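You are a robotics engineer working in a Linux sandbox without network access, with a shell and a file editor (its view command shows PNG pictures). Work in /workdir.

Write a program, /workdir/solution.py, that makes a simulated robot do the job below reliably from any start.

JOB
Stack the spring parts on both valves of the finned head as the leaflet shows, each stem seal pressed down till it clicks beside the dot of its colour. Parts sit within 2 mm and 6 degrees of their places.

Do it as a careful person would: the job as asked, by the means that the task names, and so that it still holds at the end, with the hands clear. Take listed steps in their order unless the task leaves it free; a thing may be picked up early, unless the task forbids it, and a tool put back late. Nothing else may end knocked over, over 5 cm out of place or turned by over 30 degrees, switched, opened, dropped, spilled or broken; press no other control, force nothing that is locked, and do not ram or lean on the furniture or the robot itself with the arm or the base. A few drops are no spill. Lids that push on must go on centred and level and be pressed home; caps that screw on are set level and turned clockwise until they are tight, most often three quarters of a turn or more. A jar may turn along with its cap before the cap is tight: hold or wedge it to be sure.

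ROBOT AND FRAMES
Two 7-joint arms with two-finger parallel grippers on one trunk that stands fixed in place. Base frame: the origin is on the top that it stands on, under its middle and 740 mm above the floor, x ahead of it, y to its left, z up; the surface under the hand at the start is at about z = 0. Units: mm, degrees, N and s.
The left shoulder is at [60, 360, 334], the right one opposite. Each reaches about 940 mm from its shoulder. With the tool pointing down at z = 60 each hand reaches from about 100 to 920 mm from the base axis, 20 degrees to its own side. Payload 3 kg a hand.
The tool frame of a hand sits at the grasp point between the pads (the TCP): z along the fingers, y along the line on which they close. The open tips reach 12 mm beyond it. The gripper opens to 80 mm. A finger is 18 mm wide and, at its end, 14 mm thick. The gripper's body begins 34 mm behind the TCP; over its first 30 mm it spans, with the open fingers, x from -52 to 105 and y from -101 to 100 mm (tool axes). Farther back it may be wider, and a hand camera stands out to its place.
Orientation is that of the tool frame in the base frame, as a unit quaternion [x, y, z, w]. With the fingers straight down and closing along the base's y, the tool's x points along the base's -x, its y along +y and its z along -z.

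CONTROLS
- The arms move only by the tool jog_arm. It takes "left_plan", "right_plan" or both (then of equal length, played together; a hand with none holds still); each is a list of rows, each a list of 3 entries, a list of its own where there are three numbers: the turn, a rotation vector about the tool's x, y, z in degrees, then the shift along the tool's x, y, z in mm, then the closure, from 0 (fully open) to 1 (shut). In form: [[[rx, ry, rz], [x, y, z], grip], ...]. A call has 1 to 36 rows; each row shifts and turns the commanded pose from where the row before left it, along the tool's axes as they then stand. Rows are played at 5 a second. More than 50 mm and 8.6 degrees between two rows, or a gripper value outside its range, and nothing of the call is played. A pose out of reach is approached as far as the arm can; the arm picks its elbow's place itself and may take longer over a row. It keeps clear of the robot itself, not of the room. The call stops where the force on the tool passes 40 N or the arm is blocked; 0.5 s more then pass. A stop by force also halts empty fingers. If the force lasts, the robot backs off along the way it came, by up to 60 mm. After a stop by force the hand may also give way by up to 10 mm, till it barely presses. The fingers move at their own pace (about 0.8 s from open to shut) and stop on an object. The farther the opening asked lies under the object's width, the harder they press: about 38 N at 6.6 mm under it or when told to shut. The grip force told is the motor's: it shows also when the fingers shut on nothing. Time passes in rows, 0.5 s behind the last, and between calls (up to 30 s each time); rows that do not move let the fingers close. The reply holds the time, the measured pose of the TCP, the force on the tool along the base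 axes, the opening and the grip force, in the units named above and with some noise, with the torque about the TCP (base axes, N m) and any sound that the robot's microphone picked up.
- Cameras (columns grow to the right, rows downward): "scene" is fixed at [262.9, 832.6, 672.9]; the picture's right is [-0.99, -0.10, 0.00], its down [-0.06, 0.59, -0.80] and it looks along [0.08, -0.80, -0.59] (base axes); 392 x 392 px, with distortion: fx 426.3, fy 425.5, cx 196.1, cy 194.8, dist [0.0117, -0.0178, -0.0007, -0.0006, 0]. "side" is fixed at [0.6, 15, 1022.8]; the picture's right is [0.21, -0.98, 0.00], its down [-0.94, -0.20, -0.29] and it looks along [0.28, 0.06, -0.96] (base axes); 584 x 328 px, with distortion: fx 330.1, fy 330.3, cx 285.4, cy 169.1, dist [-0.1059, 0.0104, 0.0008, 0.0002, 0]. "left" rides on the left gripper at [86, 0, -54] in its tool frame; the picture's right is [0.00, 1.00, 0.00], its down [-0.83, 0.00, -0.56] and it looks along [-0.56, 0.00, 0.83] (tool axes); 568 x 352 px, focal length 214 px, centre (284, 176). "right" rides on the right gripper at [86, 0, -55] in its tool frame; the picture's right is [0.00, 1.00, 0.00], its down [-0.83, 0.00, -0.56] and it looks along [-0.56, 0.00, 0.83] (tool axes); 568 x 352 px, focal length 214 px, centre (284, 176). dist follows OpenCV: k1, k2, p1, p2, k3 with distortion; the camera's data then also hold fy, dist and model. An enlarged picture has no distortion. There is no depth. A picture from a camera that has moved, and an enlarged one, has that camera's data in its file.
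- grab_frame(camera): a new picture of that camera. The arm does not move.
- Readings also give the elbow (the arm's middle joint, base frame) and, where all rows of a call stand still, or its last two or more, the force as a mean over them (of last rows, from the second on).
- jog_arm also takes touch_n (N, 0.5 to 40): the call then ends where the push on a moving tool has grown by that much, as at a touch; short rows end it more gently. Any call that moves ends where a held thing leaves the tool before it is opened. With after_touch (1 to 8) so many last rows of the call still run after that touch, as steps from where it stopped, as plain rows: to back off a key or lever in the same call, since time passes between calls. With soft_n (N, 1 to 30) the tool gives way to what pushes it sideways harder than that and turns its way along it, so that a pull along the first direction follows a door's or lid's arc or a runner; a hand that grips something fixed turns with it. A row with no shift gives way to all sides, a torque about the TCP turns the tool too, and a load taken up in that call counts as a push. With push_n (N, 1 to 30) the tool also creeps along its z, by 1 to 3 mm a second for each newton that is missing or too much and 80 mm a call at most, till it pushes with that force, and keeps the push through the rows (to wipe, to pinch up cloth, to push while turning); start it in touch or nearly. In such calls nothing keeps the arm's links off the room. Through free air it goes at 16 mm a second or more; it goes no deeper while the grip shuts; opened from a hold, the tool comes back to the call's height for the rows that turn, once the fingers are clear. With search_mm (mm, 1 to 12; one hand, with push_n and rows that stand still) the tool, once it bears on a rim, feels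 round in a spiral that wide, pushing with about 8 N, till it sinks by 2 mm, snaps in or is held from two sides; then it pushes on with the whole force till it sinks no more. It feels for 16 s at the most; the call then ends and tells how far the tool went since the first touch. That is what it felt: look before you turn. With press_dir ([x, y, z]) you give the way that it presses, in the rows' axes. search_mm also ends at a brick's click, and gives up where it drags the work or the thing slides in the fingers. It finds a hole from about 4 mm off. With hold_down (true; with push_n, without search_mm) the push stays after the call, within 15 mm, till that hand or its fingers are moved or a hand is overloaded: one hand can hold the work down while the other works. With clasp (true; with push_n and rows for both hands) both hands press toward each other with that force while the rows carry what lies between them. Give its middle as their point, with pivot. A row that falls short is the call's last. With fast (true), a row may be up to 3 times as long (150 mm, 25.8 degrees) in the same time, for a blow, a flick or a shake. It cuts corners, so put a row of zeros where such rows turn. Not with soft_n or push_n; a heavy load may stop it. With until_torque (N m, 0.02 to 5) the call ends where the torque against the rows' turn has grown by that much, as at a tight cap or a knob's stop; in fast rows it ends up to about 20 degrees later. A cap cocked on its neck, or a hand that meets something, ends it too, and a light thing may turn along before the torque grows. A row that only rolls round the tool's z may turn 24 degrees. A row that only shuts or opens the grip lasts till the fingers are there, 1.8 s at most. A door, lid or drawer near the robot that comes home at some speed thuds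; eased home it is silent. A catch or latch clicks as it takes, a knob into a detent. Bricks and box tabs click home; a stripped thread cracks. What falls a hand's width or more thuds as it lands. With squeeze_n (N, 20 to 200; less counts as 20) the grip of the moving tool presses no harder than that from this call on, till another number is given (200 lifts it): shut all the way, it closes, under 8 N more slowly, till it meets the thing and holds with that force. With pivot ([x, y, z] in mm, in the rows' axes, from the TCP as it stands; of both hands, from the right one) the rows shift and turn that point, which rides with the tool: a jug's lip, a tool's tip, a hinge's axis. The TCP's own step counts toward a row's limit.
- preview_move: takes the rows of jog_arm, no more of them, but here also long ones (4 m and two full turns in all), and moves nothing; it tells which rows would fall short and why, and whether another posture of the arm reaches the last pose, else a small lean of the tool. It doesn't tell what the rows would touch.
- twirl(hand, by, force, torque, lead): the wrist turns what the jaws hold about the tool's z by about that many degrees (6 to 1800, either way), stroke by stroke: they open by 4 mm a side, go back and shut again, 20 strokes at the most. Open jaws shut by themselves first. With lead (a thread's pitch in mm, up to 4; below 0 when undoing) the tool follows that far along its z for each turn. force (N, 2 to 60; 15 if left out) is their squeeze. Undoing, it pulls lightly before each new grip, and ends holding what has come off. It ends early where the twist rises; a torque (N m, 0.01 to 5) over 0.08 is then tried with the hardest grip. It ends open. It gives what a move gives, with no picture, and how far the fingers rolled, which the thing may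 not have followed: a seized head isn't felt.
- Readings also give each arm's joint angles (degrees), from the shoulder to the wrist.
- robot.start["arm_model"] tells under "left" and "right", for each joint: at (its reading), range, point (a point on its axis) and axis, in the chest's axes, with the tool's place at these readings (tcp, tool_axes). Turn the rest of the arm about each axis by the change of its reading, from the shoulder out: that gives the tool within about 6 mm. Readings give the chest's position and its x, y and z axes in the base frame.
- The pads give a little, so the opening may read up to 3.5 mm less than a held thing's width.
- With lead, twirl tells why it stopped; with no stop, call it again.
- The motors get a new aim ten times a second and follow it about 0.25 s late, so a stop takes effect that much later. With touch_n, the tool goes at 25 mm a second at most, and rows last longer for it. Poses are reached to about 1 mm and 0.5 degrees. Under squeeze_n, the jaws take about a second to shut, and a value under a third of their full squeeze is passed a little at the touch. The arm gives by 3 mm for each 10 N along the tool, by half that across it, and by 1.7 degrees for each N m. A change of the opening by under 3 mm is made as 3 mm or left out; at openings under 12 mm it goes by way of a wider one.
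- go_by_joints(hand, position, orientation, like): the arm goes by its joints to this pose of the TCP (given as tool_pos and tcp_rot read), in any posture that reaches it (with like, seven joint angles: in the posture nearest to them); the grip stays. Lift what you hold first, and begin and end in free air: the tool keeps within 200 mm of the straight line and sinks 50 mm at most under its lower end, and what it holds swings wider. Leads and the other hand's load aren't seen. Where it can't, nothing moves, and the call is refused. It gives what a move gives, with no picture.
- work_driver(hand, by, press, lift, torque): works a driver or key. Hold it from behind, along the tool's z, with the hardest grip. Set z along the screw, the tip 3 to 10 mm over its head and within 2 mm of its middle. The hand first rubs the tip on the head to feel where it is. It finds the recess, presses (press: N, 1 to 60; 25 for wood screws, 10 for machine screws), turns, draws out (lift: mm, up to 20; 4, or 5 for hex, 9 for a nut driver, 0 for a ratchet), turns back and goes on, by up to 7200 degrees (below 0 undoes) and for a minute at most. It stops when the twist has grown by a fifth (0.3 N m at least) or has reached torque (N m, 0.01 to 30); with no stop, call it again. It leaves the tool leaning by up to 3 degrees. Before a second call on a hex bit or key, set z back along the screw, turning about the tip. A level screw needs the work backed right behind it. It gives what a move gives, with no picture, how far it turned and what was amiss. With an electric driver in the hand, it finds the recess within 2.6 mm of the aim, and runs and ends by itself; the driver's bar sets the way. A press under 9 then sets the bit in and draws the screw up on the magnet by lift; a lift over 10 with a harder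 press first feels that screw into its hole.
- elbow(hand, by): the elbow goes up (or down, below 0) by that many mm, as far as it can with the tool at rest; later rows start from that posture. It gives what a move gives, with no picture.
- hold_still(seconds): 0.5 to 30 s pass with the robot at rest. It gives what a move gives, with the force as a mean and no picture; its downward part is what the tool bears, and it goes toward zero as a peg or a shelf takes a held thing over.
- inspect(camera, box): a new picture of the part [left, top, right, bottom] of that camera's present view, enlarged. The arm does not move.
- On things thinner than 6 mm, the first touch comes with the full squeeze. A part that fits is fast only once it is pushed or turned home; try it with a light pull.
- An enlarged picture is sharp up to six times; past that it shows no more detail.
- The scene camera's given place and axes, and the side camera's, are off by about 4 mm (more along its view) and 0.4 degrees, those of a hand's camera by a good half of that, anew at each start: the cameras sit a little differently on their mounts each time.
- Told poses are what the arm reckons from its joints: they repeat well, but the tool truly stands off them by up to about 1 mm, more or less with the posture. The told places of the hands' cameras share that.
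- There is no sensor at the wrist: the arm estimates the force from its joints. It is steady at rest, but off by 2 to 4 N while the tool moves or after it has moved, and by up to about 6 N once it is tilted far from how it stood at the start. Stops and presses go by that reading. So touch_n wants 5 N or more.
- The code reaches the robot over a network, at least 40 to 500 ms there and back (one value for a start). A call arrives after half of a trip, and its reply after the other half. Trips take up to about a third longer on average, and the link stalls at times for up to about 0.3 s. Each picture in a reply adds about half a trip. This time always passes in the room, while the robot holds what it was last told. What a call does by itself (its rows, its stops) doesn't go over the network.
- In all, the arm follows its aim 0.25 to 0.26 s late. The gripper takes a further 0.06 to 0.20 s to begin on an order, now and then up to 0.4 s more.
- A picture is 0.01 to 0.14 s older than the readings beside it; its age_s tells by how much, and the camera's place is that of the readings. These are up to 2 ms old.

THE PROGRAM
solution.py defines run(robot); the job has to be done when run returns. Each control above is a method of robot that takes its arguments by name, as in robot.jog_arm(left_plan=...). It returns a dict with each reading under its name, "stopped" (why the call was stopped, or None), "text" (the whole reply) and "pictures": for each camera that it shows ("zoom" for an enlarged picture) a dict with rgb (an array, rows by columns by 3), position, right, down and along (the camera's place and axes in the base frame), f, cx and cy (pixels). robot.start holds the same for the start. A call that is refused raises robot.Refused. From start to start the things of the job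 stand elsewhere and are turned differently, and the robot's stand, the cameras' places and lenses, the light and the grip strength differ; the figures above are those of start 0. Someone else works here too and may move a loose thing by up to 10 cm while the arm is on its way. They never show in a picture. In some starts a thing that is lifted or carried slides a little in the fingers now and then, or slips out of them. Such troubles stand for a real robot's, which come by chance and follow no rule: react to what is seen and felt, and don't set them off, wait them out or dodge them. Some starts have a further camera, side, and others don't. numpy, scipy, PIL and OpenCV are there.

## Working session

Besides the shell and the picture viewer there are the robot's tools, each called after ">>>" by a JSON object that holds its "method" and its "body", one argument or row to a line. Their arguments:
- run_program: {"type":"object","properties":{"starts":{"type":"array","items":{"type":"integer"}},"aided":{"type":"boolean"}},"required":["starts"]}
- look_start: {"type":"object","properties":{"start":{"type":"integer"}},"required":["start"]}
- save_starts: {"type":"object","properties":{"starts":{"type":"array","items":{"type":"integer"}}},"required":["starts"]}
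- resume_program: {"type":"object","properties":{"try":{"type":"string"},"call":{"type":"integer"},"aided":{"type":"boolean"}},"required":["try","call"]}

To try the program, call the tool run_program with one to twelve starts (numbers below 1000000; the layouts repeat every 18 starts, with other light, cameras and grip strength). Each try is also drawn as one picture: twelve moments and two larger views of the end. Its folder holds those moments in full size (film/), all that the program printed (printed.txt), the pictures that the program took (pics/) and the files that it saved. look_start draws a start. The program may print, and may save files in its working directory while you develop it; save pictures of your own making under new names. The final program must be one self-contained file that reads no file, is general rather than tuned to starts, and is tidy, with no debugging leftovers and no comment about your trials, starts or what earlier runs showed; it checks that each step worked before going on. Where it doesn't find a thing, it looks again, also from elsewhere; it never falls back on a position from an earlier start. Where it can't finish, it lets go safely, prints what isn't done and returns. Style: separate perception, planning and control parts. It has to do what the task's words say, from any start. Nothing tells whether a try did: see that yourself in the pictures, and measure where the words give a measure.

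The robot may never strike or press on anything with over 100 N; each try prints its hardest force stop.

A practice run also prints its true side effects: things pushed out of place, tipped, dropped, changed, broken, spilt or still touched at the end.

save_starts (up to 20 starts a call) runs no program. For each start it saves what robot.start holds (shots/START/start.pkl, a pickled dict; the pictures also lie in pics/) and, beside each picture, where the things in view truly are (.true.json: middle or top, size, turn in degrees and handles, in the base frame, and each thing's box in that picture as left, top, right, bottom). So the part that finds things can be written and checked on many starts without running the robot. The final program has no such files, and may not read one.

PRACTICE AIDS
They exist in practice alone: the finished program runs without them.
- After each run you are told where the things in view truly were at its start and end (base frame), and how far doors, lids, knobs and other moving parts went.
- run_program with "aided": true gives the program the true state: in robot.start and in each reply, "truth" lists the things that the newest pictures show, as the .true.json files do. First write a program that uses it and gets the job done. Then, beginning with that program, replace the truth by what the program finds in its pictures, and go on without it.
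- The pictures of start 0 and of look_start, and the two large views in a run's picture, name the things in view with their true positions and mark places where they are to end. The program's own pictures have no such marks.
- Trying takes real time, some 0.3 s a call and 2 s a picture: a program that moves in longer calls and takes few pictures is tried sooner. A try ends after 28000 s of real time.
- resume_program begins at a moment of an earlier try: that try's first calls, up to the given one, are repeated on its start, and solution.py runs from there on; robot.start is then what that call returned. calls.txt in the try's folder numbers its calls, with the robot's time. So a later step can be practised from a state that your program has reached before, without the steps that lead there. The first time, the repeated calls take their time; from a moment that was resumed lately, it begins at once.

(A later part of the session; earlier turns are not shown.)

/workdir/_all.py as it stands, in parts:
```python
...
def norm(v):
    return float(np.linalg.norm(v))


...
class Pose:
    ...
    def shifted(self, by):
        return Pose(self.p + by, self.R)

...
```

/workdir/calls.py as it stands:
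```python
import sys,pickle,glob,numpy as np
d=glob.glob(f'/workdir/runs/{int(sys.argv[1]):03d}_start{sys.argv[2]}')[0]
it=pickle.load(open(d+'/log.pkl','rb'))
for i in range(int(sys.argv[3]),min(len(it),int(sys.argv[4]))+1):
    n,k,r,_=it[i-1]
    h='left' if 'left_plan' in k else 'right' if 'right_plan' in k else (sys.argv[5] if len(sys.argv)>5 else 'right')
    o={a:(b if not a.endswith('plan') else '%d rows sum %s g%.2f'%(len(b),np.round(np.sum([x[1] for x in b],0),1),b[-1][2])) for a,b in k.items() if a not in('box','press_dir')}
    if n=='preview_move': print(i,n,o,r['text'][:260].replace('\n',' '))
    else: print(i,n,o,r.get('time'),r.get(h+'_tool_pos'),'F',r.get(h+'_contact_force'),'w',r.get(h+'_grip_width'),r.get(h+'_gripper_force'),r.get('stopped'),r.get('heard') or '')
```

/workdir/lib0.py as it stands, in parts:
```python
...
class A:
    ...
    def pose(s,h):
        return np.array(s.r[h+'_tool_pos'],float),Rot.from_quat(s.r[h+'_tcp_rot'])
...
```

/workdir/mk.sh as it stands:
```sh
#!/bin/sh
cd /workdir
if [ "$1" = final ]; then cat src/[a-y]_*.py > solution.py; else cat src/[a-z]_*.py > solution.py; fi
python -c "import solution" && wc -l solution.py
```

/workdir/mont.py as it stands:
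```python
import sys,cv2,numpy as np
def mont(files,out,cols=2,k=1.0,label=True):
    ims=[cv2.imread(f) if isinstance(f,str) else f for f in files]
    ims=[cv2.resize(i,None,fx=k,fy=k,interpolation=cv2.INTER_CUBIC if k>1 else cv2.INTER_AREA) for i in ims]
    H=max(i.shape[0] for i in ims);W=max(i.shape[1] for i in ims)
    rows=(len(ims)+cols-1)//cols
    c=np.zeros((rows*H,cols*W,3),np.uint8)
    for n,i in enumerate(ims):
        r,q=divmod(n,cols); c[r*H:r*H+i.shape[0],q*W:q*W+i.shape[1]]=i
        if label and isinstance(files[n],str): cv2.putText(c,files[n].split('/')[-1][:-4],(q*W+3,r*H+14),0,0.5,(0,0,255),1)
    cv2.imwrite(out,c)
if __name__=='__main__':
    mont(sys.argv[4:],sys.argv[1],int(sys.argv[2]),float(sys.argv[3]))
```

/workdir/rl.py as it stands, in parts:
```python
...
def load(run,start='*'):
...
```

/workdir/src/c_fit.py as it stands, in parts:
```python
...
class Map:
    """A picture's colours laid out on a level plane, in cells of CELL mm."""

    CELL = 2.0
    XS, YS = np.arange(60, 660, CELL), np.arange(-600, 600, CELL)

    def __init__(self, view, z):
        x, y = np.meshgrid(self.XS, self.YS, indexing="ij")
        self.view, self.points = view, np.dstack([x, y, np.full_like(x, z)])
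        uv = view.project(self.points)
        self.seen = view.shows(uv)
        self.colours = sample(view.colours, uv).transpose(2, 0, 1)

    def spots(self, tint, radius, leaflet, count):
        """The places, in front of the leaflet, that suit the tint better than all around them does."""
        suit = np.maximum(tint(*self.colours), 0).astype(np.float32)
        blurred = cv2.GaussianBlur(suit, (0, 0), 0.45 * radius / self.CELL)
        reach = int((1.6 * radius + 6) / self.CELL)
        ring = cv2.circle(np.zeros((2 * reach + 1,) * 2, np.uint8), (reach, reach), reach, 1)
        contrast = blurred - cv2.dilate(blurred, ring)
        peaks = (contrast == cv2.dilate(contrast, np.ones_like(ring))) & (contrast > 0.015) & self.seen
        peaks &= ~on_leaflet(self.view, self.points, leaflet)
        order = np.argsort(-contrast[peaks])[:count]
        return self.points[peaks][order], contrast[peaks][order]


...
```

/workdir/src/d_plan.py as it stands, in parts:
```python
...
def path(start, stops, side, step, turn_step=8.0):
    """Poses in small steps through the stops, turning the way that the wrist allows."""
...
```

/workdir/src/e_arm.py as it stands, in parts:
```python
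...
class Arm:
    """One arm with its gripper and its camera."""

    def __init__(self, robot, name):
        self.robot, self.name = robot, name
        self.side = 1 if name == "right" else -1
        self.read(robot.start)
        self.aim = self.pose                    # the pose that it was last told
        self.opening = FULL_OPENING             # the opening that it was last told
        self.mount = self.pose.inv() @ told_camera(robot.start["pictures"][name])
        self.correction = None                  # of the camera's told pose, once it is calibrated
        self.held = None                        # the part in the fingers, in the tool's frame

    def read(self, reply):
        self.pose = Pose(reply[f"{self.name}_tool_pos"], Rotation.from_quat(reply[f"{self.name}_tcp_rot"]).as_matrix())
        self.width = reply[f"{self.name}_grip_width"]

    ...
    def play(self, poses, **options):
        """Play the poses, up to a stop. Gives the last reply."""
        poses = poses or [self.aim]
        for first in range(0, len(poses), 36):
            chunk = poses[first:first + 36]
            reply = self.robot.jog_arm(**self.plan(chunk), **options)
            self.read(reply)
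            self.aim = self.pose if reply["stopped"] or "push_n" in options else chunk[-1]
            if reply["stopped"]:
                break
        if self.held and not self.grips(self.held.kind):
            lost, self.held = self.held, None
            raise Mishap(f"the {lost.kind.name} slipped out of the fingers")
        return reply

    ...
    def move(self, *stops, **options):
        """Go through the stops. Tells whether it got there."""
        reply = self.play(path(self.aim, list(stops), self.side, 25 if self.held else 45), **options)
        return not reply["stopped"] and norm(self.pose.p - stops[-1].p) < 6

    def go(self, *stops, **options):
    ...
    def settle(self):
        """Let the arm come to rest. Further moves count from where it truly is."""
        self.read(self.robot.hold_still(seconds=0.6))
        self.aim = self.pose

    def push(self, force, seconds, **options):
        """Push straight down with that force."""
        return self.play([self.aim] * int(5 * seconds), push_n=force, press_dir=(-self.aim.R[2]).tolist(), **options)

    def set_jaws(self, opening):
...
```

```bash
cd /workdir && python calls.py 15 2 76 84; python - <<'E'
import pickle
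it=pickle.load(open('/workdir/runs/015_start2/log.pkl','rb'))
for i in (104,105,106):
    t=it[i-1][2]['text']; print(i,' | '.join(l for l in t.split('\n') if not l.startswith(('left_','chest')))[:900])
E
```

```text
76 jog_arm {'right_plan': '3 rows sum [-0.4 -0.5 42.4] g1.00', 'touch_n': 7} 89.9 [340.7, 13.9, 86.9] F [1.5, 2.2, 0.3] w 29.2 31.9 None 
77 hold_still {'seconds': 0.6} 91.2 [340.7, 13.9, 87.0] F [1.4, 2.2, 0.3] w 29.2 32.7 None 
78 jog_arm {'right_plan': '1 rows sum [0.9 0.1 1.5] g1.00'} 92.2 [339.9, 14.7, 84.8] F [0.2, 0.7, 0.7] w 29.2 32.1 None 
79 jog_arm {'right_plan': '1 rows sum [ 0.   0.  10.5] g1.00', 'touch_n': 7} 93.5 [339.7, 14.0, 80.4] F [1.0, 0.8, 1.0] w 29.2 31.8 stopped in row 1 (right hand): the force on the tool changed by as much as was asked; the commanded pose now lies on the row's line, as far along as the tool got 
80 jog_arm {'right_plan': '8 rows sum [0. 0. 0.] g1.00', 'push_n': 8} 95.8 [339.5, 14.2, 72.9] F [-1.9, -2.4, 9.1] w 29.2 32.1 None 
81 jog_arm {'right_plan': '2 rows sum [0. 0. 0.] g0.53'} 97.5 [339.5, 14.2, 72.9] F [0.1, 0.5, 1.2] w 37.3 0.0 None 
82 jog_arm {'right_plan': '2 rows sum [ -0.2   0.9 -85.1] g0.53'} 98.7 [339.2, 15.2, 155.2] F [0.4, 1.7, 0.6] w 37.3 0.1 None 
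83 hold_still {'seconds': 0.6} 100.0 [339.3, 15.1, 155.0] F [0.3, 1.6, 0.3] w 37.3 0.2 None 
84 inspect {'camera': 'right'} None None F None w None None None 
104 time: 130.9 | right_tool_pos: [289.3, -13.9, 79.6] | right_tcp_rot: [0.13, 0.991, -0.003, 0.001] | right_contact_force: [-5.3, -7.1, 26.2] | right_mean force: [-4.91, -6.43, 23.25] | right_ft_torque: [-0.09, 0.0, 0.02] | right_grip_width: 14.3 | right_gripper_force: 32.1 | right_joint angles: [47.5, 10.4, 7.9, 152.8, -5.4, 17.2, 75.4] | right_elbow: [144.0, -250.9, 630.0] | right joints allow a turn about the tool's z of: [90.0, -330.0] | heard: snap
105 time: 133.1 | right_tool_pos: [289.3, -14.0, 79.6] | right_tcp_rot: [0.13, 0.992, -0.002, 0.0] | right_contact_force: [0.0, 0.5, 0.4] | right_mean force: [-0.11, 0.37, 0.51] | right_ft_torque: [-0.03, -0.07, 0.0] | right_grip_width: 22.4 | right_gripper_force: 0.0 | right_joint angles: [47.5, 10.4, 8.0, 152.8, -5.3, 17.3, 75.3] | right_elbow: [144.0, -250.9, 630.0] | right joints allow a turn about the tool's z of: [50.0, -330.0]
106 time: 134.2 | right_tool_pos: [289.7, -14.1, 149.5] | right_tcp_rot: [0.13, 0.991, -0.002, 0.001] | right_contact_force: [1.1, 2.1, 0.3] | right_ft_torque: [-0.13, 0.13, -0.01] | right_grip_width: 22.4 | right_gripper_force: 0.1 | right_joint angles: [46.3, -2.3, 10.2, 153.3, 0.6, 29.1, 71.1] | right_elbow: [97.0, -300.1, 652.9] | right joints allow a turn about the tool's z of: [40.0, -280.0]
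```

```bash
cd /workdir && python - <<'E'
s=open('src/e_arm.py').read()
s=s.replace('''self.aim = self.pose if reply["stopped"] or "push_n" in options else chunk[-1]''','''self.aim = self.pose if reply["stopped"] else chunk[-1]''')
s=s.replace('''        return not reply["stopped"] and norm(self.pose.p - stops[-1].p) < 6
''','''        off = norm(self.pose.p - stops[-1].p)
        if off > 3 and not reply["stopped"]:
            self.settle()
        return off < 8 and not reply["stopped"]
''')
s=s.replace('''        return self.play([self.aim] * int(5 * seconds), push_n=force, press_dir=(-self.aim.R[2]).tolist(), **options)
''','''        reply = self.play([self.aim] * int(5 * seconds), push_n=force, press_dir=(-self.aim.R[2]).tolist(), **options)
        self.aim = self.pose.shifted(-Z * self.GIVE * max(reply[f"{self.name}_contact_force"][2], 0))
        return reply
''')
s=s.replace('''    """One arm with its gripper and its camera."""
''','''    """One arm with its gripper and its camera."""

    GIVE = 0.3                                  # mm for each N along the tool
''')
open('src/e_arm.py','w').write(s)
s=open('src/c_fit.py').read()
s=s.replace("XS, YS = np.arange(60, 660, CELL), np.arange(-600, 600, CELL)","XS, YS = np.arange(60, 660, CELL), np.arange(-520, 520, CELL)")
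open('src/c_fit.py','w').write(s)
E
./mk.sh
```

```text
1268 solution.py
```

>>> {"method": "run_program", "body": {
  "starts": [2,0,1]
}}

```text
start 2: the program ran to its end; ended at 331 s after 358 calls; force stops 1, the hardest at 40 N; side effects: none; picture: runs/016_start2/film.png
truly, at the start (base frame, mm): finned head middle [314.0, 0.0, 54.0], turned -151.0 degrees; spring seat middle [272.0, 155.0, 16.0], turned -90.0 degrees; inner spring middle [270.0, -237.0, 23.0], turned -80.0 degrees; outer spring middle [282.0, -306.0, 25.0], turned -80.0 degrees; spring retainer middle [272.0, 265.0, 16.0], turned -90.0 degrees; spring seat middle [328.0, 155.0, 16.0], turned -90.0 degrees; inner spring middle [325.0, -227.0, 23.0], turned -80.0 degrees; outer spring middle [337.0, -296.0, 25.0], turned -80.0 degrees; spring retainer middle [328.0, 265.0, 16.0], turned -90.0 degrees; green stem seal middle [272.0, 210.0, 11.0], turned -90.0 degrees; red stem seal middle [328.0, 210.0, 11.0], turned -90.0 degrees; spring leaflet middle [548.0, -49.0, 133.0], turned -88.0 degrees; spring tray middle [304.0, -267.0, 8.0], turned -80.0 degrees; seal tray middle [300.0, 210.0, 9.0], turned -90.0 degrees
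truly, at the end (base frame, mm): finned head middle [314.0, 0.0, 54.0], turned -151.0 degrees; spring seat middle [302.0, 147.0, 8.0], turned 161.0 degrees; inner spring middle [270.0, -237.0, 23.0], turned -80.0 degrees; outer spring middle [282.0, -306.0, 25.0], turned -80.0 degrees; spring retainer middle [272.0, 265.0, 16.0], turned -90.0 degrees; spring seat middle [288.0, -14.0, 61.0], turned -61.0 degrees; inner spring middle [325.0, -227.0, 23.0], turned -80.0 degrees; outer spring middle [337.0, -296.0, 25.0], turned -80.0 degrees; spring retainer middle [328.0, 265.0, 16.0], turned -90.0 degrees; green stem seal middle [272.0, 210.0, 11.0], turned -90.0 degrees; red stem seal middle [328.0, 210.0, 11.0], turned -90.0 degrees; spring leaflet middle [548.0, -49.0, 133.0], turned -88.0 degrees; seal tray middle [300.0, 210.0, 9.0], turned -90.0 degrees; spring tray middle [304.0, -267.0, 8.0], turned -80.0 degrees
the spring seat slipped out of the fingers: looking again
the spring seat can't be found: looking again
the spring seat can't be found: looking again
the spring seat can't be found: looking again
the spring seat can't be found: looking again
the spring seat can't be found: looking again
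the spring seat can't be found: looking again
the spring seat can't be found: looking again
the spring seat can't be found: looking again
Giving up: the spring seat can't be found. Not done: spring seat by the green dot, red stem seal by the red dot, green stem seal by the green dot, inner spring by the red dot, inner spring by the green dot, outer spring by the red dot, outer spring by the green dot, spring retainer by the red dot, spring retainer by the green dot

start 0: the program ran to its end; ended at 207 s after 203 calls; force stops 0; side effects: none; picture: runs/016_start0/film.png
truly, at the start (base frame, mm): finned head middle [193.0, 26.0, 54.0], turned 162.0 degrees; spring seat middle [222.0, 205.0, 16.0], turned -90.0 degrees; inner spring middle [229.0, -141.0, 23.0], turned -98.0 degrees; outer spring middle [220.0, -210.0, 25.0], turned -98.0 degrees; spring retainer middle [222.0, 315.0, 16.0], turned -90.0 degrees; spring seat middle [278.0, 205.0, 16.0], turned -90.0 degrees; inner spring middle [285.0, -149.0, 23.0], turned -98.0 degrees; outer spring middle [275.0, -218.0, 25.0], turned -98.0 degrees; spring retainer middle [278.0, 315.0, 16.0], turned -90.0 degrees; green stem seal middle [222.0, 260.0, 11.0], turned -90.0 degrees; red stem seal middle [278.0, 260.0, 11.0], turned -90.0 degrees; spring leaflet middle [516.0, 94.0, 133.0], turned -73.0 degrees; seal tray middle [250.0, 260.0, 9.0], turned -90.0 degrees
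truly, at the end (base frame, mm): finned head middle [193.0, 26.0, 54.0], turned 162.0 degrees; spring seat middle [222.0, 205.0, 16.0], turned -90.0 degrees; inner spring middle [229.0, -141.0, 23.0], turned -98.0 degrees; outer spring middle [220.0, -210.0, 25.0], turned -98.0 degrees; spring retainer middle [222.0, 315.0, 16.0], turned -90.0 degrees; spring seat middle [278.0, 205.0, 16.0], turned -90.0 degrees; inner spring middle [285.0, -149.0, 23.0], turned -98.0 degrees; outer spring middle [275.0, -218.0, 25.0], turned -98.0 degrees; spring retainer middle [278.0, 315.0, 16.0], turned -90.0 degrees; green stem seal middle [222.0, 260.0, 11.0], turned -90.0 degrees; red stem seal middle [278.0, 260.0, 11.0], turned -90.0 degrees; spring leaflet middle [516.0, 94.0, 133.0], turned -73.0 degrees; spring tray middle [252.0, -180.0, 8.0], turned -98.0 degrees; seal tray middle [250.0, 260.0, 9.0], turned -90.0 degrees
the head can't be seen from enough sides: looking again
the head can't be seen from enough sides: looking again
the head can't be seen from enough sides: looking again
the head can't be seen from enough sides: looking again
the head can't be seen from enough sides: looking again
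the head can't be seen from enough sides: looking again
the head can't be seen from enough sides: looking again
the head can't be seen from enough sides: looking again
the head can't be seen from enough sides: looking again
Giving up: the head can't be seen from enough sides. Not done: spring seat by the red dot, spring seat by the green dot, red stem seal by the red dot, green stem seal by the green dot, inner spring by the red dot, inner spring by the green dot, outer spring by the red dot, outer spring by the green dot, spring retainer by the red dot, spring retainer by the green dot

start 1: the program ran to its end; ended at 473 s after 342 calls; force stops 0; side effects: none; picture: runs/016_start1/film.png
truly, at the start (base frame, mm): finned head middle [283.0, -3.0, 54.0], turned 54.0 degrees; spring seat middle [272.0, 155.0, 16.0], turned -90.0 degrees; inner spring middle [259.0, -226.0, 23.0], turned -93.0 degrees; outer spring middle [255.0, -295.0, 25.0], turned -93.0 degrees; spring retainer middle [272.0, 265.0, 16.0], turned -90.0 degrees; spring seat middle [328.0, 155.0, 16.0], turned -90.0 degrees; inner spring middle [315.0, -229.0, 23.0], turned -93.0 degrees; outer spring middle [311.0, -298.0, 25.0], turned -93.0 degrees; spring retainer middle [328.0, 265.0, 16.0], turned -90.0 degrees; green stem seal middle [272.0, 210.0, 11.0], turned -90.0 degrees; red stem seal middle [328.0, 210.0, 11.0], turned -90.0 degrees; spring leaflet middle [556.0, -34.0, 133.0], turned -75.0 degrees
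truly, at the end (base frame, mm): finned head middle [282.0, -4.0, 54.0], turned 55.0 degrees; spring seat middle [299.0, 19.0, 61.0], turned -30.0 degrees; inner spring middle [299.0, 19.0, 81.0], turned -92.0 degrees; outer spring middle [299.0, 20.0, 81.0], turned -63.0 degrees; spring retainer middle [299.0, 20.0, 99.0], turned -90.0 degrees; spring seat middle [265.0, -28.0, 61.0], turned -106.0 degrees; inner spring middle [265.0, -28.0, 81.0], turned -63.0 degrees; outer spring middle [265.0, -28.0, 81.0], turned -63.0 degrees; spring retainer middle [265.0, -28.0, 99.0], turned -90.0 degrees; green stem seal middle [265.0, -28.0, 71.0], turned -75.0 degrees; spring leaflet middle [556.0, -34.0, 133.0], turned -75.0 degrees; seal tray middle [299.0, 207.0, 9.0], turned -90.0 degrees; spring tray middle [285.0, -262.0, 8.0], turned -93.0 degrees
the spring seat can't be seen in the fingers: looking again
the inner spring can't be seen in the fingers: looking again
the inner spring can't be seen in the fingers: looking again
```

```bash
cd /workdir && grep -v "^   #.* fit .* px [23]\.[0-9]$" runs/016_start1/trace.txt | cut -c1-170
```

```text
STEP spring seat red #3 t [4.4]
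 survey right #3
   #7 head OK s 0.86 [281.44  -5.43  59.5 ] 54.37 px 2.7
   #21 head OK s 0.88 [281.04  -5.4   58.84] 54.39 px 2.6
   #25 head OK s 0.83 [284.94  -2.55  58.74] 54.36 px 2.6
   #29 head OK s 0.87 [285.06  -2.33  58.76] 54.38 px 2.8
   #33 head OK s 0.88 [284.58  -6.07  59.12] 54.46 px 2.7
   #37 head OK s 0.91 [281.1   -5.68  59.32] 54.36 px 2.7
   calibration [2.09 1.03 2.02] [ 0.02 -0.06 -0.09] 0.08
 grasp right [271.04 152.93  24.43] yaw 135 tilt 0
   #42 fit spring seat OK s 0.81 t 0.16 [271.95 154.45  15.75] d [0.91 1.52 0.25] lean 0.4 px 7.5
 carry yaw 150 w 29.1 inhand [-0.33  0.    7.75]
   #50 fit spring seat no s 0.77 t 0.04 [297.87  17.89 123.14] d [-0.06 -0.54 -0.3 ] lean 1.0 px 7.1
!! MISHAP #50 the spring seat can't be seen in the fingers
 survey right #53
   #57 head OK s 0.86 [282.77  -3.89  58.  ] 54.44 px 2.7
 carry yaw 195 w 29.1 inhand [-0.33  0.    7.75]
   #61 fit spring seat OK s 0.46 t 0.11 [300.07  19.87 122.04] d [ 0.06 -0.36  0.19] lean 1.3 px 7.2
   #62 head OK s 0.87 [282.78  -3.94  57.99] 54.47 px 2.8
    #63 right {'touch_n': 7} [299.6, 19.3, 85.9] F [-0.6, -1.4, -0.5] w 29.1  
    #66 right {'touch_n': 7} [300.2, 20.2, 75.0] F [-0.7, -2.9, -1.5] w 29.1  
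   #70 head OK s 0.86 [282.88  -3.5   57.94] 54.45 px 2.9
   #71 fit spring seat OK s 0.82 t 0.29 [299.81  19.79  60.81] d [ 0.08 -0.3   0.36] lean 0.1 px 6.7
STEP spring seat green #71 t [84.3]
 grasp right [327.12 152.84  24.52] yaw 210 tilt 0
   #76 fit spring seat OK s 0.78 t 0.29 [328.03 153.92  15.58] d [0.91 1.08 0.08] lean 0.1 px 7.6
 carry yaw 195 w 29.7 inhand [-0.43  0.    7.92]
   #84 fit spring seat OK s 0.78 t 0.18 [265.11 -27.5  120.59] d [ 0.29 -0.46  0.21] lean 0.9 px 7.2
   #85 head OK s 0.86 [282.79  -3.74  57.94] 54.44 px 2.8
    #86 right {'touch_n': 7} [266.9, -27.3, 87.2] F [0.6, -0.7, 0.3] w 29.7  
    #89 right {'touch_n': 7} [266.8, -26.9, 80.3] F [0.7, -1.1, 0.2] w 29.7 stopped in row 1 (right hand): the force on the tool changed by as much as was asked; the comm
    #90 right {'push_n': 8} [266.0, -26.9, 72.7] F [-4.3, -2.9, 6.4] w 29.7  
   #94 head OK s 0.87 [282.72  -3.84  58.04] 54.43 px 2.8
   #95 fit spring seat OK s 0.84 t 0.28 [265.98 -27.33  61.1 ] d [0.13 0.09 0.57] lean 0.1 px 6.8
STEP red stem seal red #95 t [115.5]
 grasp right [327.29 208.14  19.47] yaw 120 tilt 0
   #100 fit red stem seal OK s 0.73 t 0.82 [328.18 208.13  11.15] d [ 0.89 -0.01  0.15] lean 0.2 px 9.5
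 carry yaw 150 w 14.0 inhand [-0.78  0.    7.55]
   #108 fit red stem seal OK s 0.65 t 0.55 [299.96  20.32 126.45] d [-0.15 -0.14  0.69] lean 1.6 px 9.6
   #109 head OK s 0.88 [282.6   -3.76  57.99] 54.48 px 2.8
    #110 right {'touch_n': 7} [300.2, 19.5, 117.8] F [0.2, -1.6, 0.3] w 14.0  
    #113 right {'touch_n': 7} [300.5, 19.7, 79.7] F [1.2, -2.8, 0.4] w 14.0 stopped in row 2 (right hand): the force on the tool changed by as much as was asked; the comm
    #114 right {'push_n': 25} [300.7, 19.8, 78.5] F [-2.4, -12.6, 26.6] w 14.0  snap
   #118 head OK s 0.89 [282.69  -3.69  57.98] 54.53 px 2.8
   #119 fit red stem seal OK s 0.69 t 0.96 [300.08  19.49  72.42] d [ 0.56 -0.43  1.44] lean 0.1 px 8.0
STEP green stem seal green #119 t [149.0]
 grasp right [271.14 208.24  19.36] yaw 135 tilt 0
   #124 fit green stem seal OK s 0.72 t 1.11 [271.69 208.41  11.16] d [0.55 0.17 0.16] lean 0.3 px 9.5
 carry yaw 150 w 14.0 inhand [-0.13  0.    7.04]
   #132 fit green stem seal OK s 0.59 t 1.27 [264.84 -27.06 125.35] d [-0.22 -0.23 -0.41] lean 2.0 px 9.6
   #133 head OK s 0.87 [282.7   -4.07  57.97] 54.59 px 2.8
    #134 right {'touch_n': 7} [266.5, -28.2, 117.5] F [0.0, -1.2, 0.0] w 14.0  
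    #137 right {'touch_n': 7} [266.5, -27.3, 79.9] F [-0.9, -0.7, -0.6] w 14.0 stopped in row 2 (right hand): the force on the tool changed by as much as was asked; the c
    #138 right {'push_n': 25} [266.3, -27.3, 78.4] F [-5.7, -4.9, 24.2] w 14.3  snap
   #142 head OK s 0.87 [282.2   -4.59  57.98] 54.58 px 2.8
   #143 fit green stem seal OK s 0.72 t 1.32 [266.07 -28.59  72.41] d [ 0.67 -0.36  1.44] lean 0.1 px 8.0
STEP inner spring red #143 t [181.7]
 survey left #147
   #151 head OK s 0.93 [279.36  -5.2   58.39] 54.54 px 2.7
   #155 head OK s 0.94 [279.46  -5.37  57.66] 54.53 px 2.6
   #159 head OK s 0.88 [285.93  -3.03  57.69] 54.52 px 2.6
   #163 head OK s 0.87 [285.01  -3.21  57.63] 54.55 px 2.8
   #167 head OK s 0.90 [281.33  -2.24  57.57] 54.51 px 2.7
   #171 head OK s 0.90 [280.3   -5.41  57.7 ] 54.54 px 2.7
   calibration [1.13 1.18 1.05] [-0.32 -0.03 -0.04] 0.10
 grasp left [ 257.58 -228.65   32.57] yaw -210 tilt 0
   #176 fit inner spring OK s 0.64 t 0.47 [ 259.42 -226.23   22.51] d [1.85 2.41 0.01] lean 0.4 px 6.1
 carry yaw -210 w 21.3 inhand [0.44 0.   9.59]
   #184 fit inner spring OK s 0.56 t 0.44 [296.59  18.29 137.29] d [-0.01 -0.06  0.17] lean 0.1 px 5.8
   #185 head OK s 0.90 [283.15  -4.72  57.91] 54.48 px 2.8
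    #186 left {'touch_n': 7} [299.8, 19.0, 108.5] F [0.9, 0.2, 0.9] w 21.3  
    #189 left {'touch_n': 7} [299.9, 18.8, 90.2] F [2.2, -0.4, 1.2] w 21.3  
   #193 head OK s 0.91 [282.88  -4.75  57.94] 54.54 px 2.8
   #194 fit inner spring OK s 0.66 t 0.46 [299.82  18.37  80.66] d [ 0.12 -0.51  0.22] lean 0.1 px 5.6
STEP inner spring green #194 t [252.9]
 grasp left [ 313.59 -231.49   32.53] yaw -210 tilt 0
   #199 fit inner spring OK s 0.66 t 0.46 [ 315.26 -228.85   22.52] d [1.66 2.64 0.02] lean 0.7 px 6.1
 carry yaw -180 w 21.3 inhand [-0.2   0.    9.98]
   #207 fit inner spring no s 0.40 t 0.45 [266.09 -28.22 134.82] d [ 0.03 -0.06 -1.4 ] lean 0.3 px 5.8
!! MISHAP #207 the inner spring can't be seen in the fingers
 survey left #210
   #214 head OK s 0.93 [283.    -4.37  58.03] 54.52 px 2.7
 carry yaw -180 w 21.3 inhand [-0.2   0.    9.98]
   #218 fit inner spring no s 0.40 t 0.45 [267.16 -26.6  135.18] d [ 0.   -0.08 -1.14] lean 0.6 px 5.8
!! MISHAP #218 the inner spring can't be seen in the fingers
 survey left #221
   #225 head OK s 0.93 [282.99  -4.36  58.01] 54.51 px 2.7
 carry yaw -180 w 21.3 inhand [-0.2   0.    9.98]
   #229 fit inner spring OK s 0.45 t 0.45 [266.19 -28.42 135.49] d [-0.13  0.02 -0.43] lean 0.7 px 5.8
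   #230 head OK s 0.90 [282.69  -4.76  57.95] 54.58 px 2.8
    #231 left {'touch_n': 7} [266.1, -28.5, 108.4] F [1.9, 0.4, 1.3] w 21.3  
    #234 left {'touch_n': 7} [265.9, -28.4, 90.6] F [1.2, 1.4, 1.2] w 21.3  
   #238 head OK s 0.88 [282.64  -4.48  57.97] 54.55 px 2.8
   #239 fit inner spring OK s 0.56 t 0.45 [266.02 -28.62  79.8 ] d [ 0.2  -0.51 -0.67] lean 1.2 px 5.6
STEP outer spring red #239 t [321.7]
 grasp left [ 253.56 -297.88   38.2 ] yaw -210 tilt 0
   #244 fit outer spring OK s 0.76 t 0.42 [ 255.3  -295.82   24.9 ] d [ 1.74  2.06 -0.1 ] lean 0.3 px 5.3
 carry yaw -180 w 29.4 inhand [-0.53  0.   12.  ]
   #252 fit outer spring OK s 0.64 t 0.39 [299.71  18.79 139.4 ] d [-0.26 -0.14  0.3 ] lean 0.2 px 5.1
   #253 head OK s 0.88 [282.91  -4.47  58.08] 54.53 px 2.8
    #254 left {'touch_n': 7} [300.2, 19.5, 133.4] F [0.8, -0.3, 0.6] w 29.4  
    #257 left {'touch_n': 7} [300.3, 18.6, 93.2] F [1.2, -0.4, -0.2] w 29.4  
   #261 head OK s 0.88 [283.2   -4.65  57.99] 54.55 px 2.8
   #262 fit outer spring OK s 0.64 t 0.44 [299.52  19.1   80.18] d [-0.5   0.12 -0.31] lean 0.2 px 4.9
STEP outer spring green #262 t [351.4]
 grasp left [ 309.52 -301.02   38.16] yaw -210 tilt 0
   #267 fit outer spring OK s 0.73 t 0.40 [ 311.19 -298.73   24.99] d [ 1.68  2.3  -0.01] lean 0.3 px 5.3
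 carry yaw -180 w 29.4 inhand [ 0.17  0.   12.01]
   #275 fit outer spring OK s 0.60 t 0.39 [266.71 -28.63 139.51] d [-0.14 -0.21  0.23] lean 0.3 px 5.1
   #276 head OK s 0.90 [282.73  -4.51  58.01] 54.54 px 2.8
    #277 left {'touch_n': 7} [265.5, -28.4, 133.7] F [1.9, 1.1, 0.8] w 29.4  
    #280 left {'touch_n': 7} [265.7, -28.0, 93.0] F [1.6, -0.7, -0.2] w 29.4  
   #284 head OK s 0.90 [283.02  -4.62  58.02] 54.57 px 2.8
   #285 fit outer spring OK s 0.61 t 0.44 [266.01 -28.23  79.99] d [-0.2   0.02 -0.53] lean 0.4 px 4.9
STEP spring retainer red #285 t [383.0]
 survey right #289
   #293 head OK s 0.78 [282.45  -4.66  57.99] 54.38 px 2.7
 grasp right [271.21 263.25  26.35] yaw 150 tilt 0
   #298 fit spring retainer OK s 0.78 t 0.22 [271.8  262.95  15.7 ] d [ 0.59 -0.3   0.2 ] lean 0.3 px 7.7
 carry yaw 150 w 28.0 inhand [0.58 0.   9.6 ]
   #306 fit spring retainer OK s 0.56 t 0.19 [300.71  19.22 125.3 ] d [-0.11 -0.09  0.4 ] lean 0.6 px 7.4
   #307 head OK s 0.86 [282.2   -4.44  57.99] 54.51 px 2.8
    #308 right {'touch_n': 7} [298.2, 19.4, 124.9] F [0.9, -1.7, -0.7] w 28.0  
    #311 right {'touch_n': 7} [299.0, 19.9, 112.6] F [0.4, -1.0, 1.3] w 28.0 stopped in row 1 (right hand): the force on the tool changed by as much as was asked; the com
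   #315 head OK s 0.85 [282.45  -4.35  57.98] 54.54 px 2.8
   #316 fit spring retainer OK s 0.82 t 0.17 [299.3   18.96  99.71] d [ 0.03 -0.31  0.73] lean 0.1 px 6.9
STEP spring retainer green #316 t [437.5]
 grasp right [327.35 263.25  26.4 ] yaw 150 tilt 0
   #321 fit spring retainer OK s 0.81 t 0.12 [327.11 262.23  15.66] d [-0.24 -1.02  0.16] lean 0.2 px 7.7
 carry yaw 150 w 27.7 inhand [-0.22  0.   10.54]
   #329 fit spring retainer OK s 0.64 t -0.09 [264.92 -28.   122.74] d [-0.03 -0.1   0.28] lean 0.6 px 7.4
   #330 head OK s 0.84 [282.09  -4.71  57.95] 54.60 px 2.8
    #331 right {'touch_n': 7} [265.3, -28.1, 126.2] F [0.7, -1.7, -0.6] w 27.7  
    #334 right {'touch_n': 7} [266.2, -28.4, 112.7] F [0.2, 1.1, 0.2] w 27.7 stopped in row 1 (right hand): the force on the tool changed by as much as was asked; the com
   #338 head OK s 0.85 [282.23  -4.59  58.01] 54.63 px 2.8
   #339 fit spring retainer OK s 0.83 t 0.08 [265.43 -28.64  99.54] d [-0.01 -0.41  0.53] lean 0.3 px 6.9
END real 633 s #342
```

```bash
cd /workdir && sed -n 19,75p runs/016_start2/trace.txt | cut -c1-200; head -32 runs/016_start0/trace.txt | tail -20 | cut -c1-200
```

```text
   calibration [ 0.72  2.06 -0.72] [-0.08 -0.09 -0.09] 0.11
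 grasp right [326.15 153.97  23.35] yaw -30 tilt 0
   #42 fit spring seat OK s 0.84 t 0.16 [328.55 154.81  15.57] d [2.4  0.84 0.07] lean 0.1 px 7.3
 carry yaw 0 w 29.8 inhand [0.28 0.   8.23]
   #50 fit spring seat OK s 0.73 t 0.15 [286.36 -13.64 120.03] d [ 0.16 -0.03  0.27] lean 0.4 px 7.0
   #51 head OK s 0.92 [314.38   0.24  57.94] -151.47 px 2.8
    #52 right {'touch_n': 7} [288.9, -14.0, 86.4] F [0.5, 1.3, -0.4] w 29.8  
    #55 right {'touch_n': 7} [289.5, -13.0, 81.4] F [0.3, 1.2, 0.1] w 29.8 stopped in row 1 (right hand): the force on the tool changed by as much as was asked; the commanded pose now l 
    #56 right {'push_n': 8} [289.3, -13.6, 73.1] F [-0.7, 0.4, -0.8] w 29.8 stopped in row 6 (right hand): the force on the tool passed its limit at 40 N (the readings are from after the 
   #60 head OK s 0.90 [314.06   0.3   57.91] -151.44 px 2.8
   #61 fit spring seat OK s 0.88 t 0.16 [288.61 -13.59  60.62] d [ 0.02 -0.03  0.21] lean 0.0 px 6.6
STEP spring seat green #61 t [68.9]
 grasp right [270.43 154.27  23.09] yaw -30 tilt 0
   #66 fit spring seat OK s 0.82 t 0.16 [272.65 155.01  15.5 ] d [ 2.22  0.73 -0.  ] lean 0.2 px 7.3
    #72 right {} [273.5, 153.8, 128.7] F [2.0, -0.4, 1.1] w 0.0 stopped in row 4 (right hand): the held thing left the tool; the commanded pose is now the measured one 
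!! MISHAP #72 the spring seat slipped out of the fingers
 survey right #75
   #79 head OK s 0.94 [313.81  -0.11  57.95] -151.52 px 2.7
   #80 fit spring seat no s 0.36 t 0.27 [300.97 144.94  14.84] d [-1.03 -1.06 -0.66] lean 0.4 px 3.0
   #81 fit spring seat no s 0.16 t 0.30 [ 264.89 -345.35   15.52] d [ 0.89 -3.35  0.02] lean 0.1 px 3.1
   #82 fit spring seat no s 0.12 t 0.30 [ 307.97 -337.69   15.57] d [-8.03 -9.69  0.07] lean 0.1 px 3.0
   #83 fit spring seat no s 0.09 t -0.11 [622.71 274.27  15.46] d [  2.71 -11.73  -0.04] lean 0.1 px 2.4
   #87 fit spring seat no s 0.40 t 0.27 [301.36 146.95  14.61] d [ 1.36  0.95 -0.89] lean 0.1 px 3.4
   #88 fit spring seat no s 0.09 t 0.30 [ 314.74 -326.9    15.52] d [ 0.74 -2.9   0.02] lean 0.1 px 3.3
   #92 fit spring seat no s 0.35 t 0.30 [301.36 142.85  14.67] d [-0.64  0.85 -0.83] lean 0.7 px 3.4
   #93 fit spring seat no s 0.09 t -0.10 [619.98 425.85  15.58] d [7.98 1.85 0.08] lean 0.0 px 2.6
   #94 fit spring seat no s 0.09 t 0.30 [ 332.37 -334.8    15.58] d [10.37 -0.8   0.08] lean 0.0 px 3.3
   #98 fit spring seat no s 0.34 t 0.30 [302.43 145.07  14.42] d [ 0.43  1.07 -1.08] lean 0.5 px 3.6
   #99 fit spring seat no s 0.11 t 0.30 [ 303.39 -338.71   15.48] d [-6.61 -6.71 -0.02] lean 0.1 px 3.6
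   #100 fit spring seat no s 0.15 t 0.25 [ 364.15 -327.95   15.45] d [-1.85 -7.95 -0.05] lean 0.3 px 3.4
   #104 fit spring seat no s 0.11 t 0.30 [ 316.19 -336.15   15.56] d [-3.81 -6.15  0.06] lean 0.1 px 3.2
   #105 fit spring seat no s 0.35 t 0.22 [300.78 145.07  14.69] d [ 0.78  1.07 -0.81] lean 0.4 px 3.2
   #106 fit spring seat no s 0.17 t 0.30 [ 266.66 -344.06   15.49] d [ 2.66 -8.06 -0.01] lean 0.1 px 3.3
   #107 fit spring seat no s 0.11 t 0.30 [ 258.47 -281.61   15.6 ] d [  6.47 -13.61   0.1 ] lean 0.1 px 3.3
!! MISHAP #107 the spring seat can't be found
 survey right #107
   #111 head OK s 0.94 [313.66   0.16  57.95] -151.49 px 2.7
   #112 fit spring seat no s 0.37 t 0.27 [300.97 145.26  14.75] d [ 0.97  1.26 -0.75] lean 0.3 px 3.0
   #113 fit spring seat no s 0.11 t 0.30 [ 309.89 -336.94   15.56] d [-8.11 -6.94  0.06] lean 0.1 px 3.0
   #114 fit spring seat no s 0.13 t 0.25 [ 263.06 -348.36   15.49] d [  1.06 -10.36  -0.01] lean 0.1 px 3.1
   #118 fit spring seat no s 0.40 t 0.27 [301.14 146.99  14.44] d [-0.86 -1.01 -1.06] lean 0.2 px 3.4
   #122 fit spring seat no s 0.35 t 0.30 [301.57 142.71  14.49] d [-0.43  2.71 -1.01] lean 0.8 px 3.4
   #123 fit spring seat no s 0.10 t 0.25 [ 306.4  -340.7    15.58] d [-11.6  -10.7    0.08] lean 0.1 px 3.4
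   #127 fit spring seat no s 0.11 t 0.30 [ 303.99 -338.35   15.49] d [-6.01 -4.35 -0.01] lean 0.2 px 3.6
   #128 fit spring seat no s 0.35 t 0.30 [302.48 145.11  14.25] d [ 0.48  1.11 -1.25] lean 0.6 px 3.6
   #129 fit spring seat no s 0.14 t 0.30 [ 363.61 -327.99   15.43] d [-2.39 -7.99 -0.07] lean 0.1 px 3.4
   #130 fit spring seat no s 0.09 t 0.30 [ 318.34 -267.86   15.48] d [10.34 -1.86 -0.02] lean 0.0 px 3.6
   #134 fit spring seat no s 0.34 t 0.21 [300.67 145.12  14.73] d [ 0.67  1.12 -0.77] lean 0.4 px 3.2
   #135 fit spring seat no s 0.13 t 0.30 [ 263.08 -345.39   15.53] d [ 1.08 -9.39  0.03] lean 0.2 px 3.3
   #136 fit spring seat no s 0.11 t 0.30 [ 312.21 -336.05   15.53] d [ -7.79 -10.05   0.03] lean 0.1 px 3.2
   #137 fit spring seat no s 0.11 t 0.30 [ 258.02 -280.69   15.71] d [  4.02 -12.69   0.21] lean 0.2 px 3.4
!! MISHAP #137 the spring seat can't be found
 survey right #137
   #141 head OK s 0.94 [313.85   0.15  57.94] -151.49 px 2.7
   #142 fit spring seat no s 0.36 t 0.27 [301.09 145.16  14.94] d [-0.91  1.16 -0.56] lean 0.3 px 3.1
   #143 fit spring seat no s 0.10 t 0.30 [ 309.99 -337.52   15.45] d [-8.01 -5.52 -0.05] lean 0.1 px 3.0
   #144 fit spring seat no s 0.13 t 0.25 [ 263.15 -348.45   15.47] d [-0.85 -4.45 -0.03] lean 0.2 px 3.1
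   #17 fit spring seat OK s 0.80 t 0.30 [277.09 206.24  16.35] d [-0.91  4.24  0.85] lean 0.4 px 3.1
   #21 head OK s 0.87 [191.16  27.11  58.28] 162.23 px 2.6
   #25 head OK s 0.90 [192.65  24.59  57.83] 162.19 px 2.7
   #29 head OK s 0.88 [191.5   26.61  58.33] 162.24 px 2.7
!! MISHAP #29 the head can't be seen from enough sides
 survey right #32
   #36 head OK s 0.85 [191.59  27.08  58.12] 162.26 px 2.5
   #40 head OK s 0.87 [191.29  27.09  58.09] 162.24 px 2.6
   #44 head OK s 0.91 [192.65  24.45  57.76] 162.20 px 2.7
   #48 head OK s 0.87 [191.45  26.66  58.14] 162.24 px 2.7
!! MISHAP #48 the head can't be seen from enough sides
 survey right #51
   #55 head OK s 0.87 [191.45  27.38  57.63] 162.19 px 2.5
   #59 head OK s 0.84 [191.21  26.77  58.24] 162.18 px 2.6
   #63 head OK s 0.90 [192.68  24.68  58.03] 162.21 px 2.7
   #67 head OK s 0.88 [191.42  26.69  58.01] 162.22 px 2.7
!! MISHAP #67 the head can't be seen from enough sides
 survey right #70
   #74 head OK s 0.87 [191.4   27.25  57.65] 162.22 px 2.5
   #78 head OK s 0.85 [191.28  26.78  58.16] 162.14 px 2.6
```

```bash
cd /workdir && cat > pic.py <<'E'
# pic.py run start out cols k call1 call2 ... : montage of the pictures taken by those calls
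import sys,glob,os,pickle,mont
def files(run,start):
    d=glob.glob(f'/workdir/runs/{int(run):03d}_start{start}')[0]
    it=pickle.load(open(d+'/log.pkl','rb'))
    fs=[f for f in sorted(glob.glob(d+'/pics/*.png'),key=lambda f:int(os.path.basename(f).split('_')[0])) if not os.path.basename(f).startswith('000')]
    m={};i=0
    for n,(name,k,r,_) in enumerate(it,1):
        for c in r['pics']: m[n]=fs[i]; i+=1
    return m
if __name__=='__main__':
    m=files(sys.argv[1],sys.argv[2])
    mont.mont([m[int(c)] for c in sys.argv[6:]],sys.argv[3],int(sys.argv[4]),float(sys.argv[5]))
E
python pic.py 16 2 v/a.png 2 1 78 80; python pic.py 16 1 v/b.png 3 1 50 61 207 329 339 143; python mont.py v/c.png 1 1 v/a.png v/b.png; python calls.py 16 2 68 73
```

```text
68 jog_arm {'right_plan': '2 rows sum [0. 0. 0.] g1.00'} 81.6 [273.0, 155.6, 23.1] F [1.8, 2.3, 0.2] w 29.9 32.0 None 
69 hold_still {'seconds': 0.6} 82.9 [273.0, 155.6, 23.1] F [1.7, 2.3, 0.1] w 29.9 32.0 None 
70 jog_arm {'right_plan': '2 rows sum [ -0.   -0.1 -45. ] g1.00'} 84.0 [272.8, 155.0, 68.1] F [0.9, 1.1, 1.8] w 29.9 31.7 None 
71 preview_move {'right_plan': '5 rows sum [-121.9  -97.3    0.3] g1.00'} every row is in reach
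72 jog_arm {'right_plan': '11 rows sum [-117.2 -103.   -60.7] g1.00'} 85.5 [273.5, 153.8, 128.7] F [2.0, -0.4, 1.1] w 0.0 24.9 stopped in row 4 (right hand): the held thing left the tool; the commanded pose is now the measured one 
73 jog_arm {'right_plan': '1 rows sum [  0.   0. -45.] g1.00'} 86.6 [273.5, 153.5, 174.0] F [0.6, 0.6, 1.1] w 0.0 25.0 None 
```

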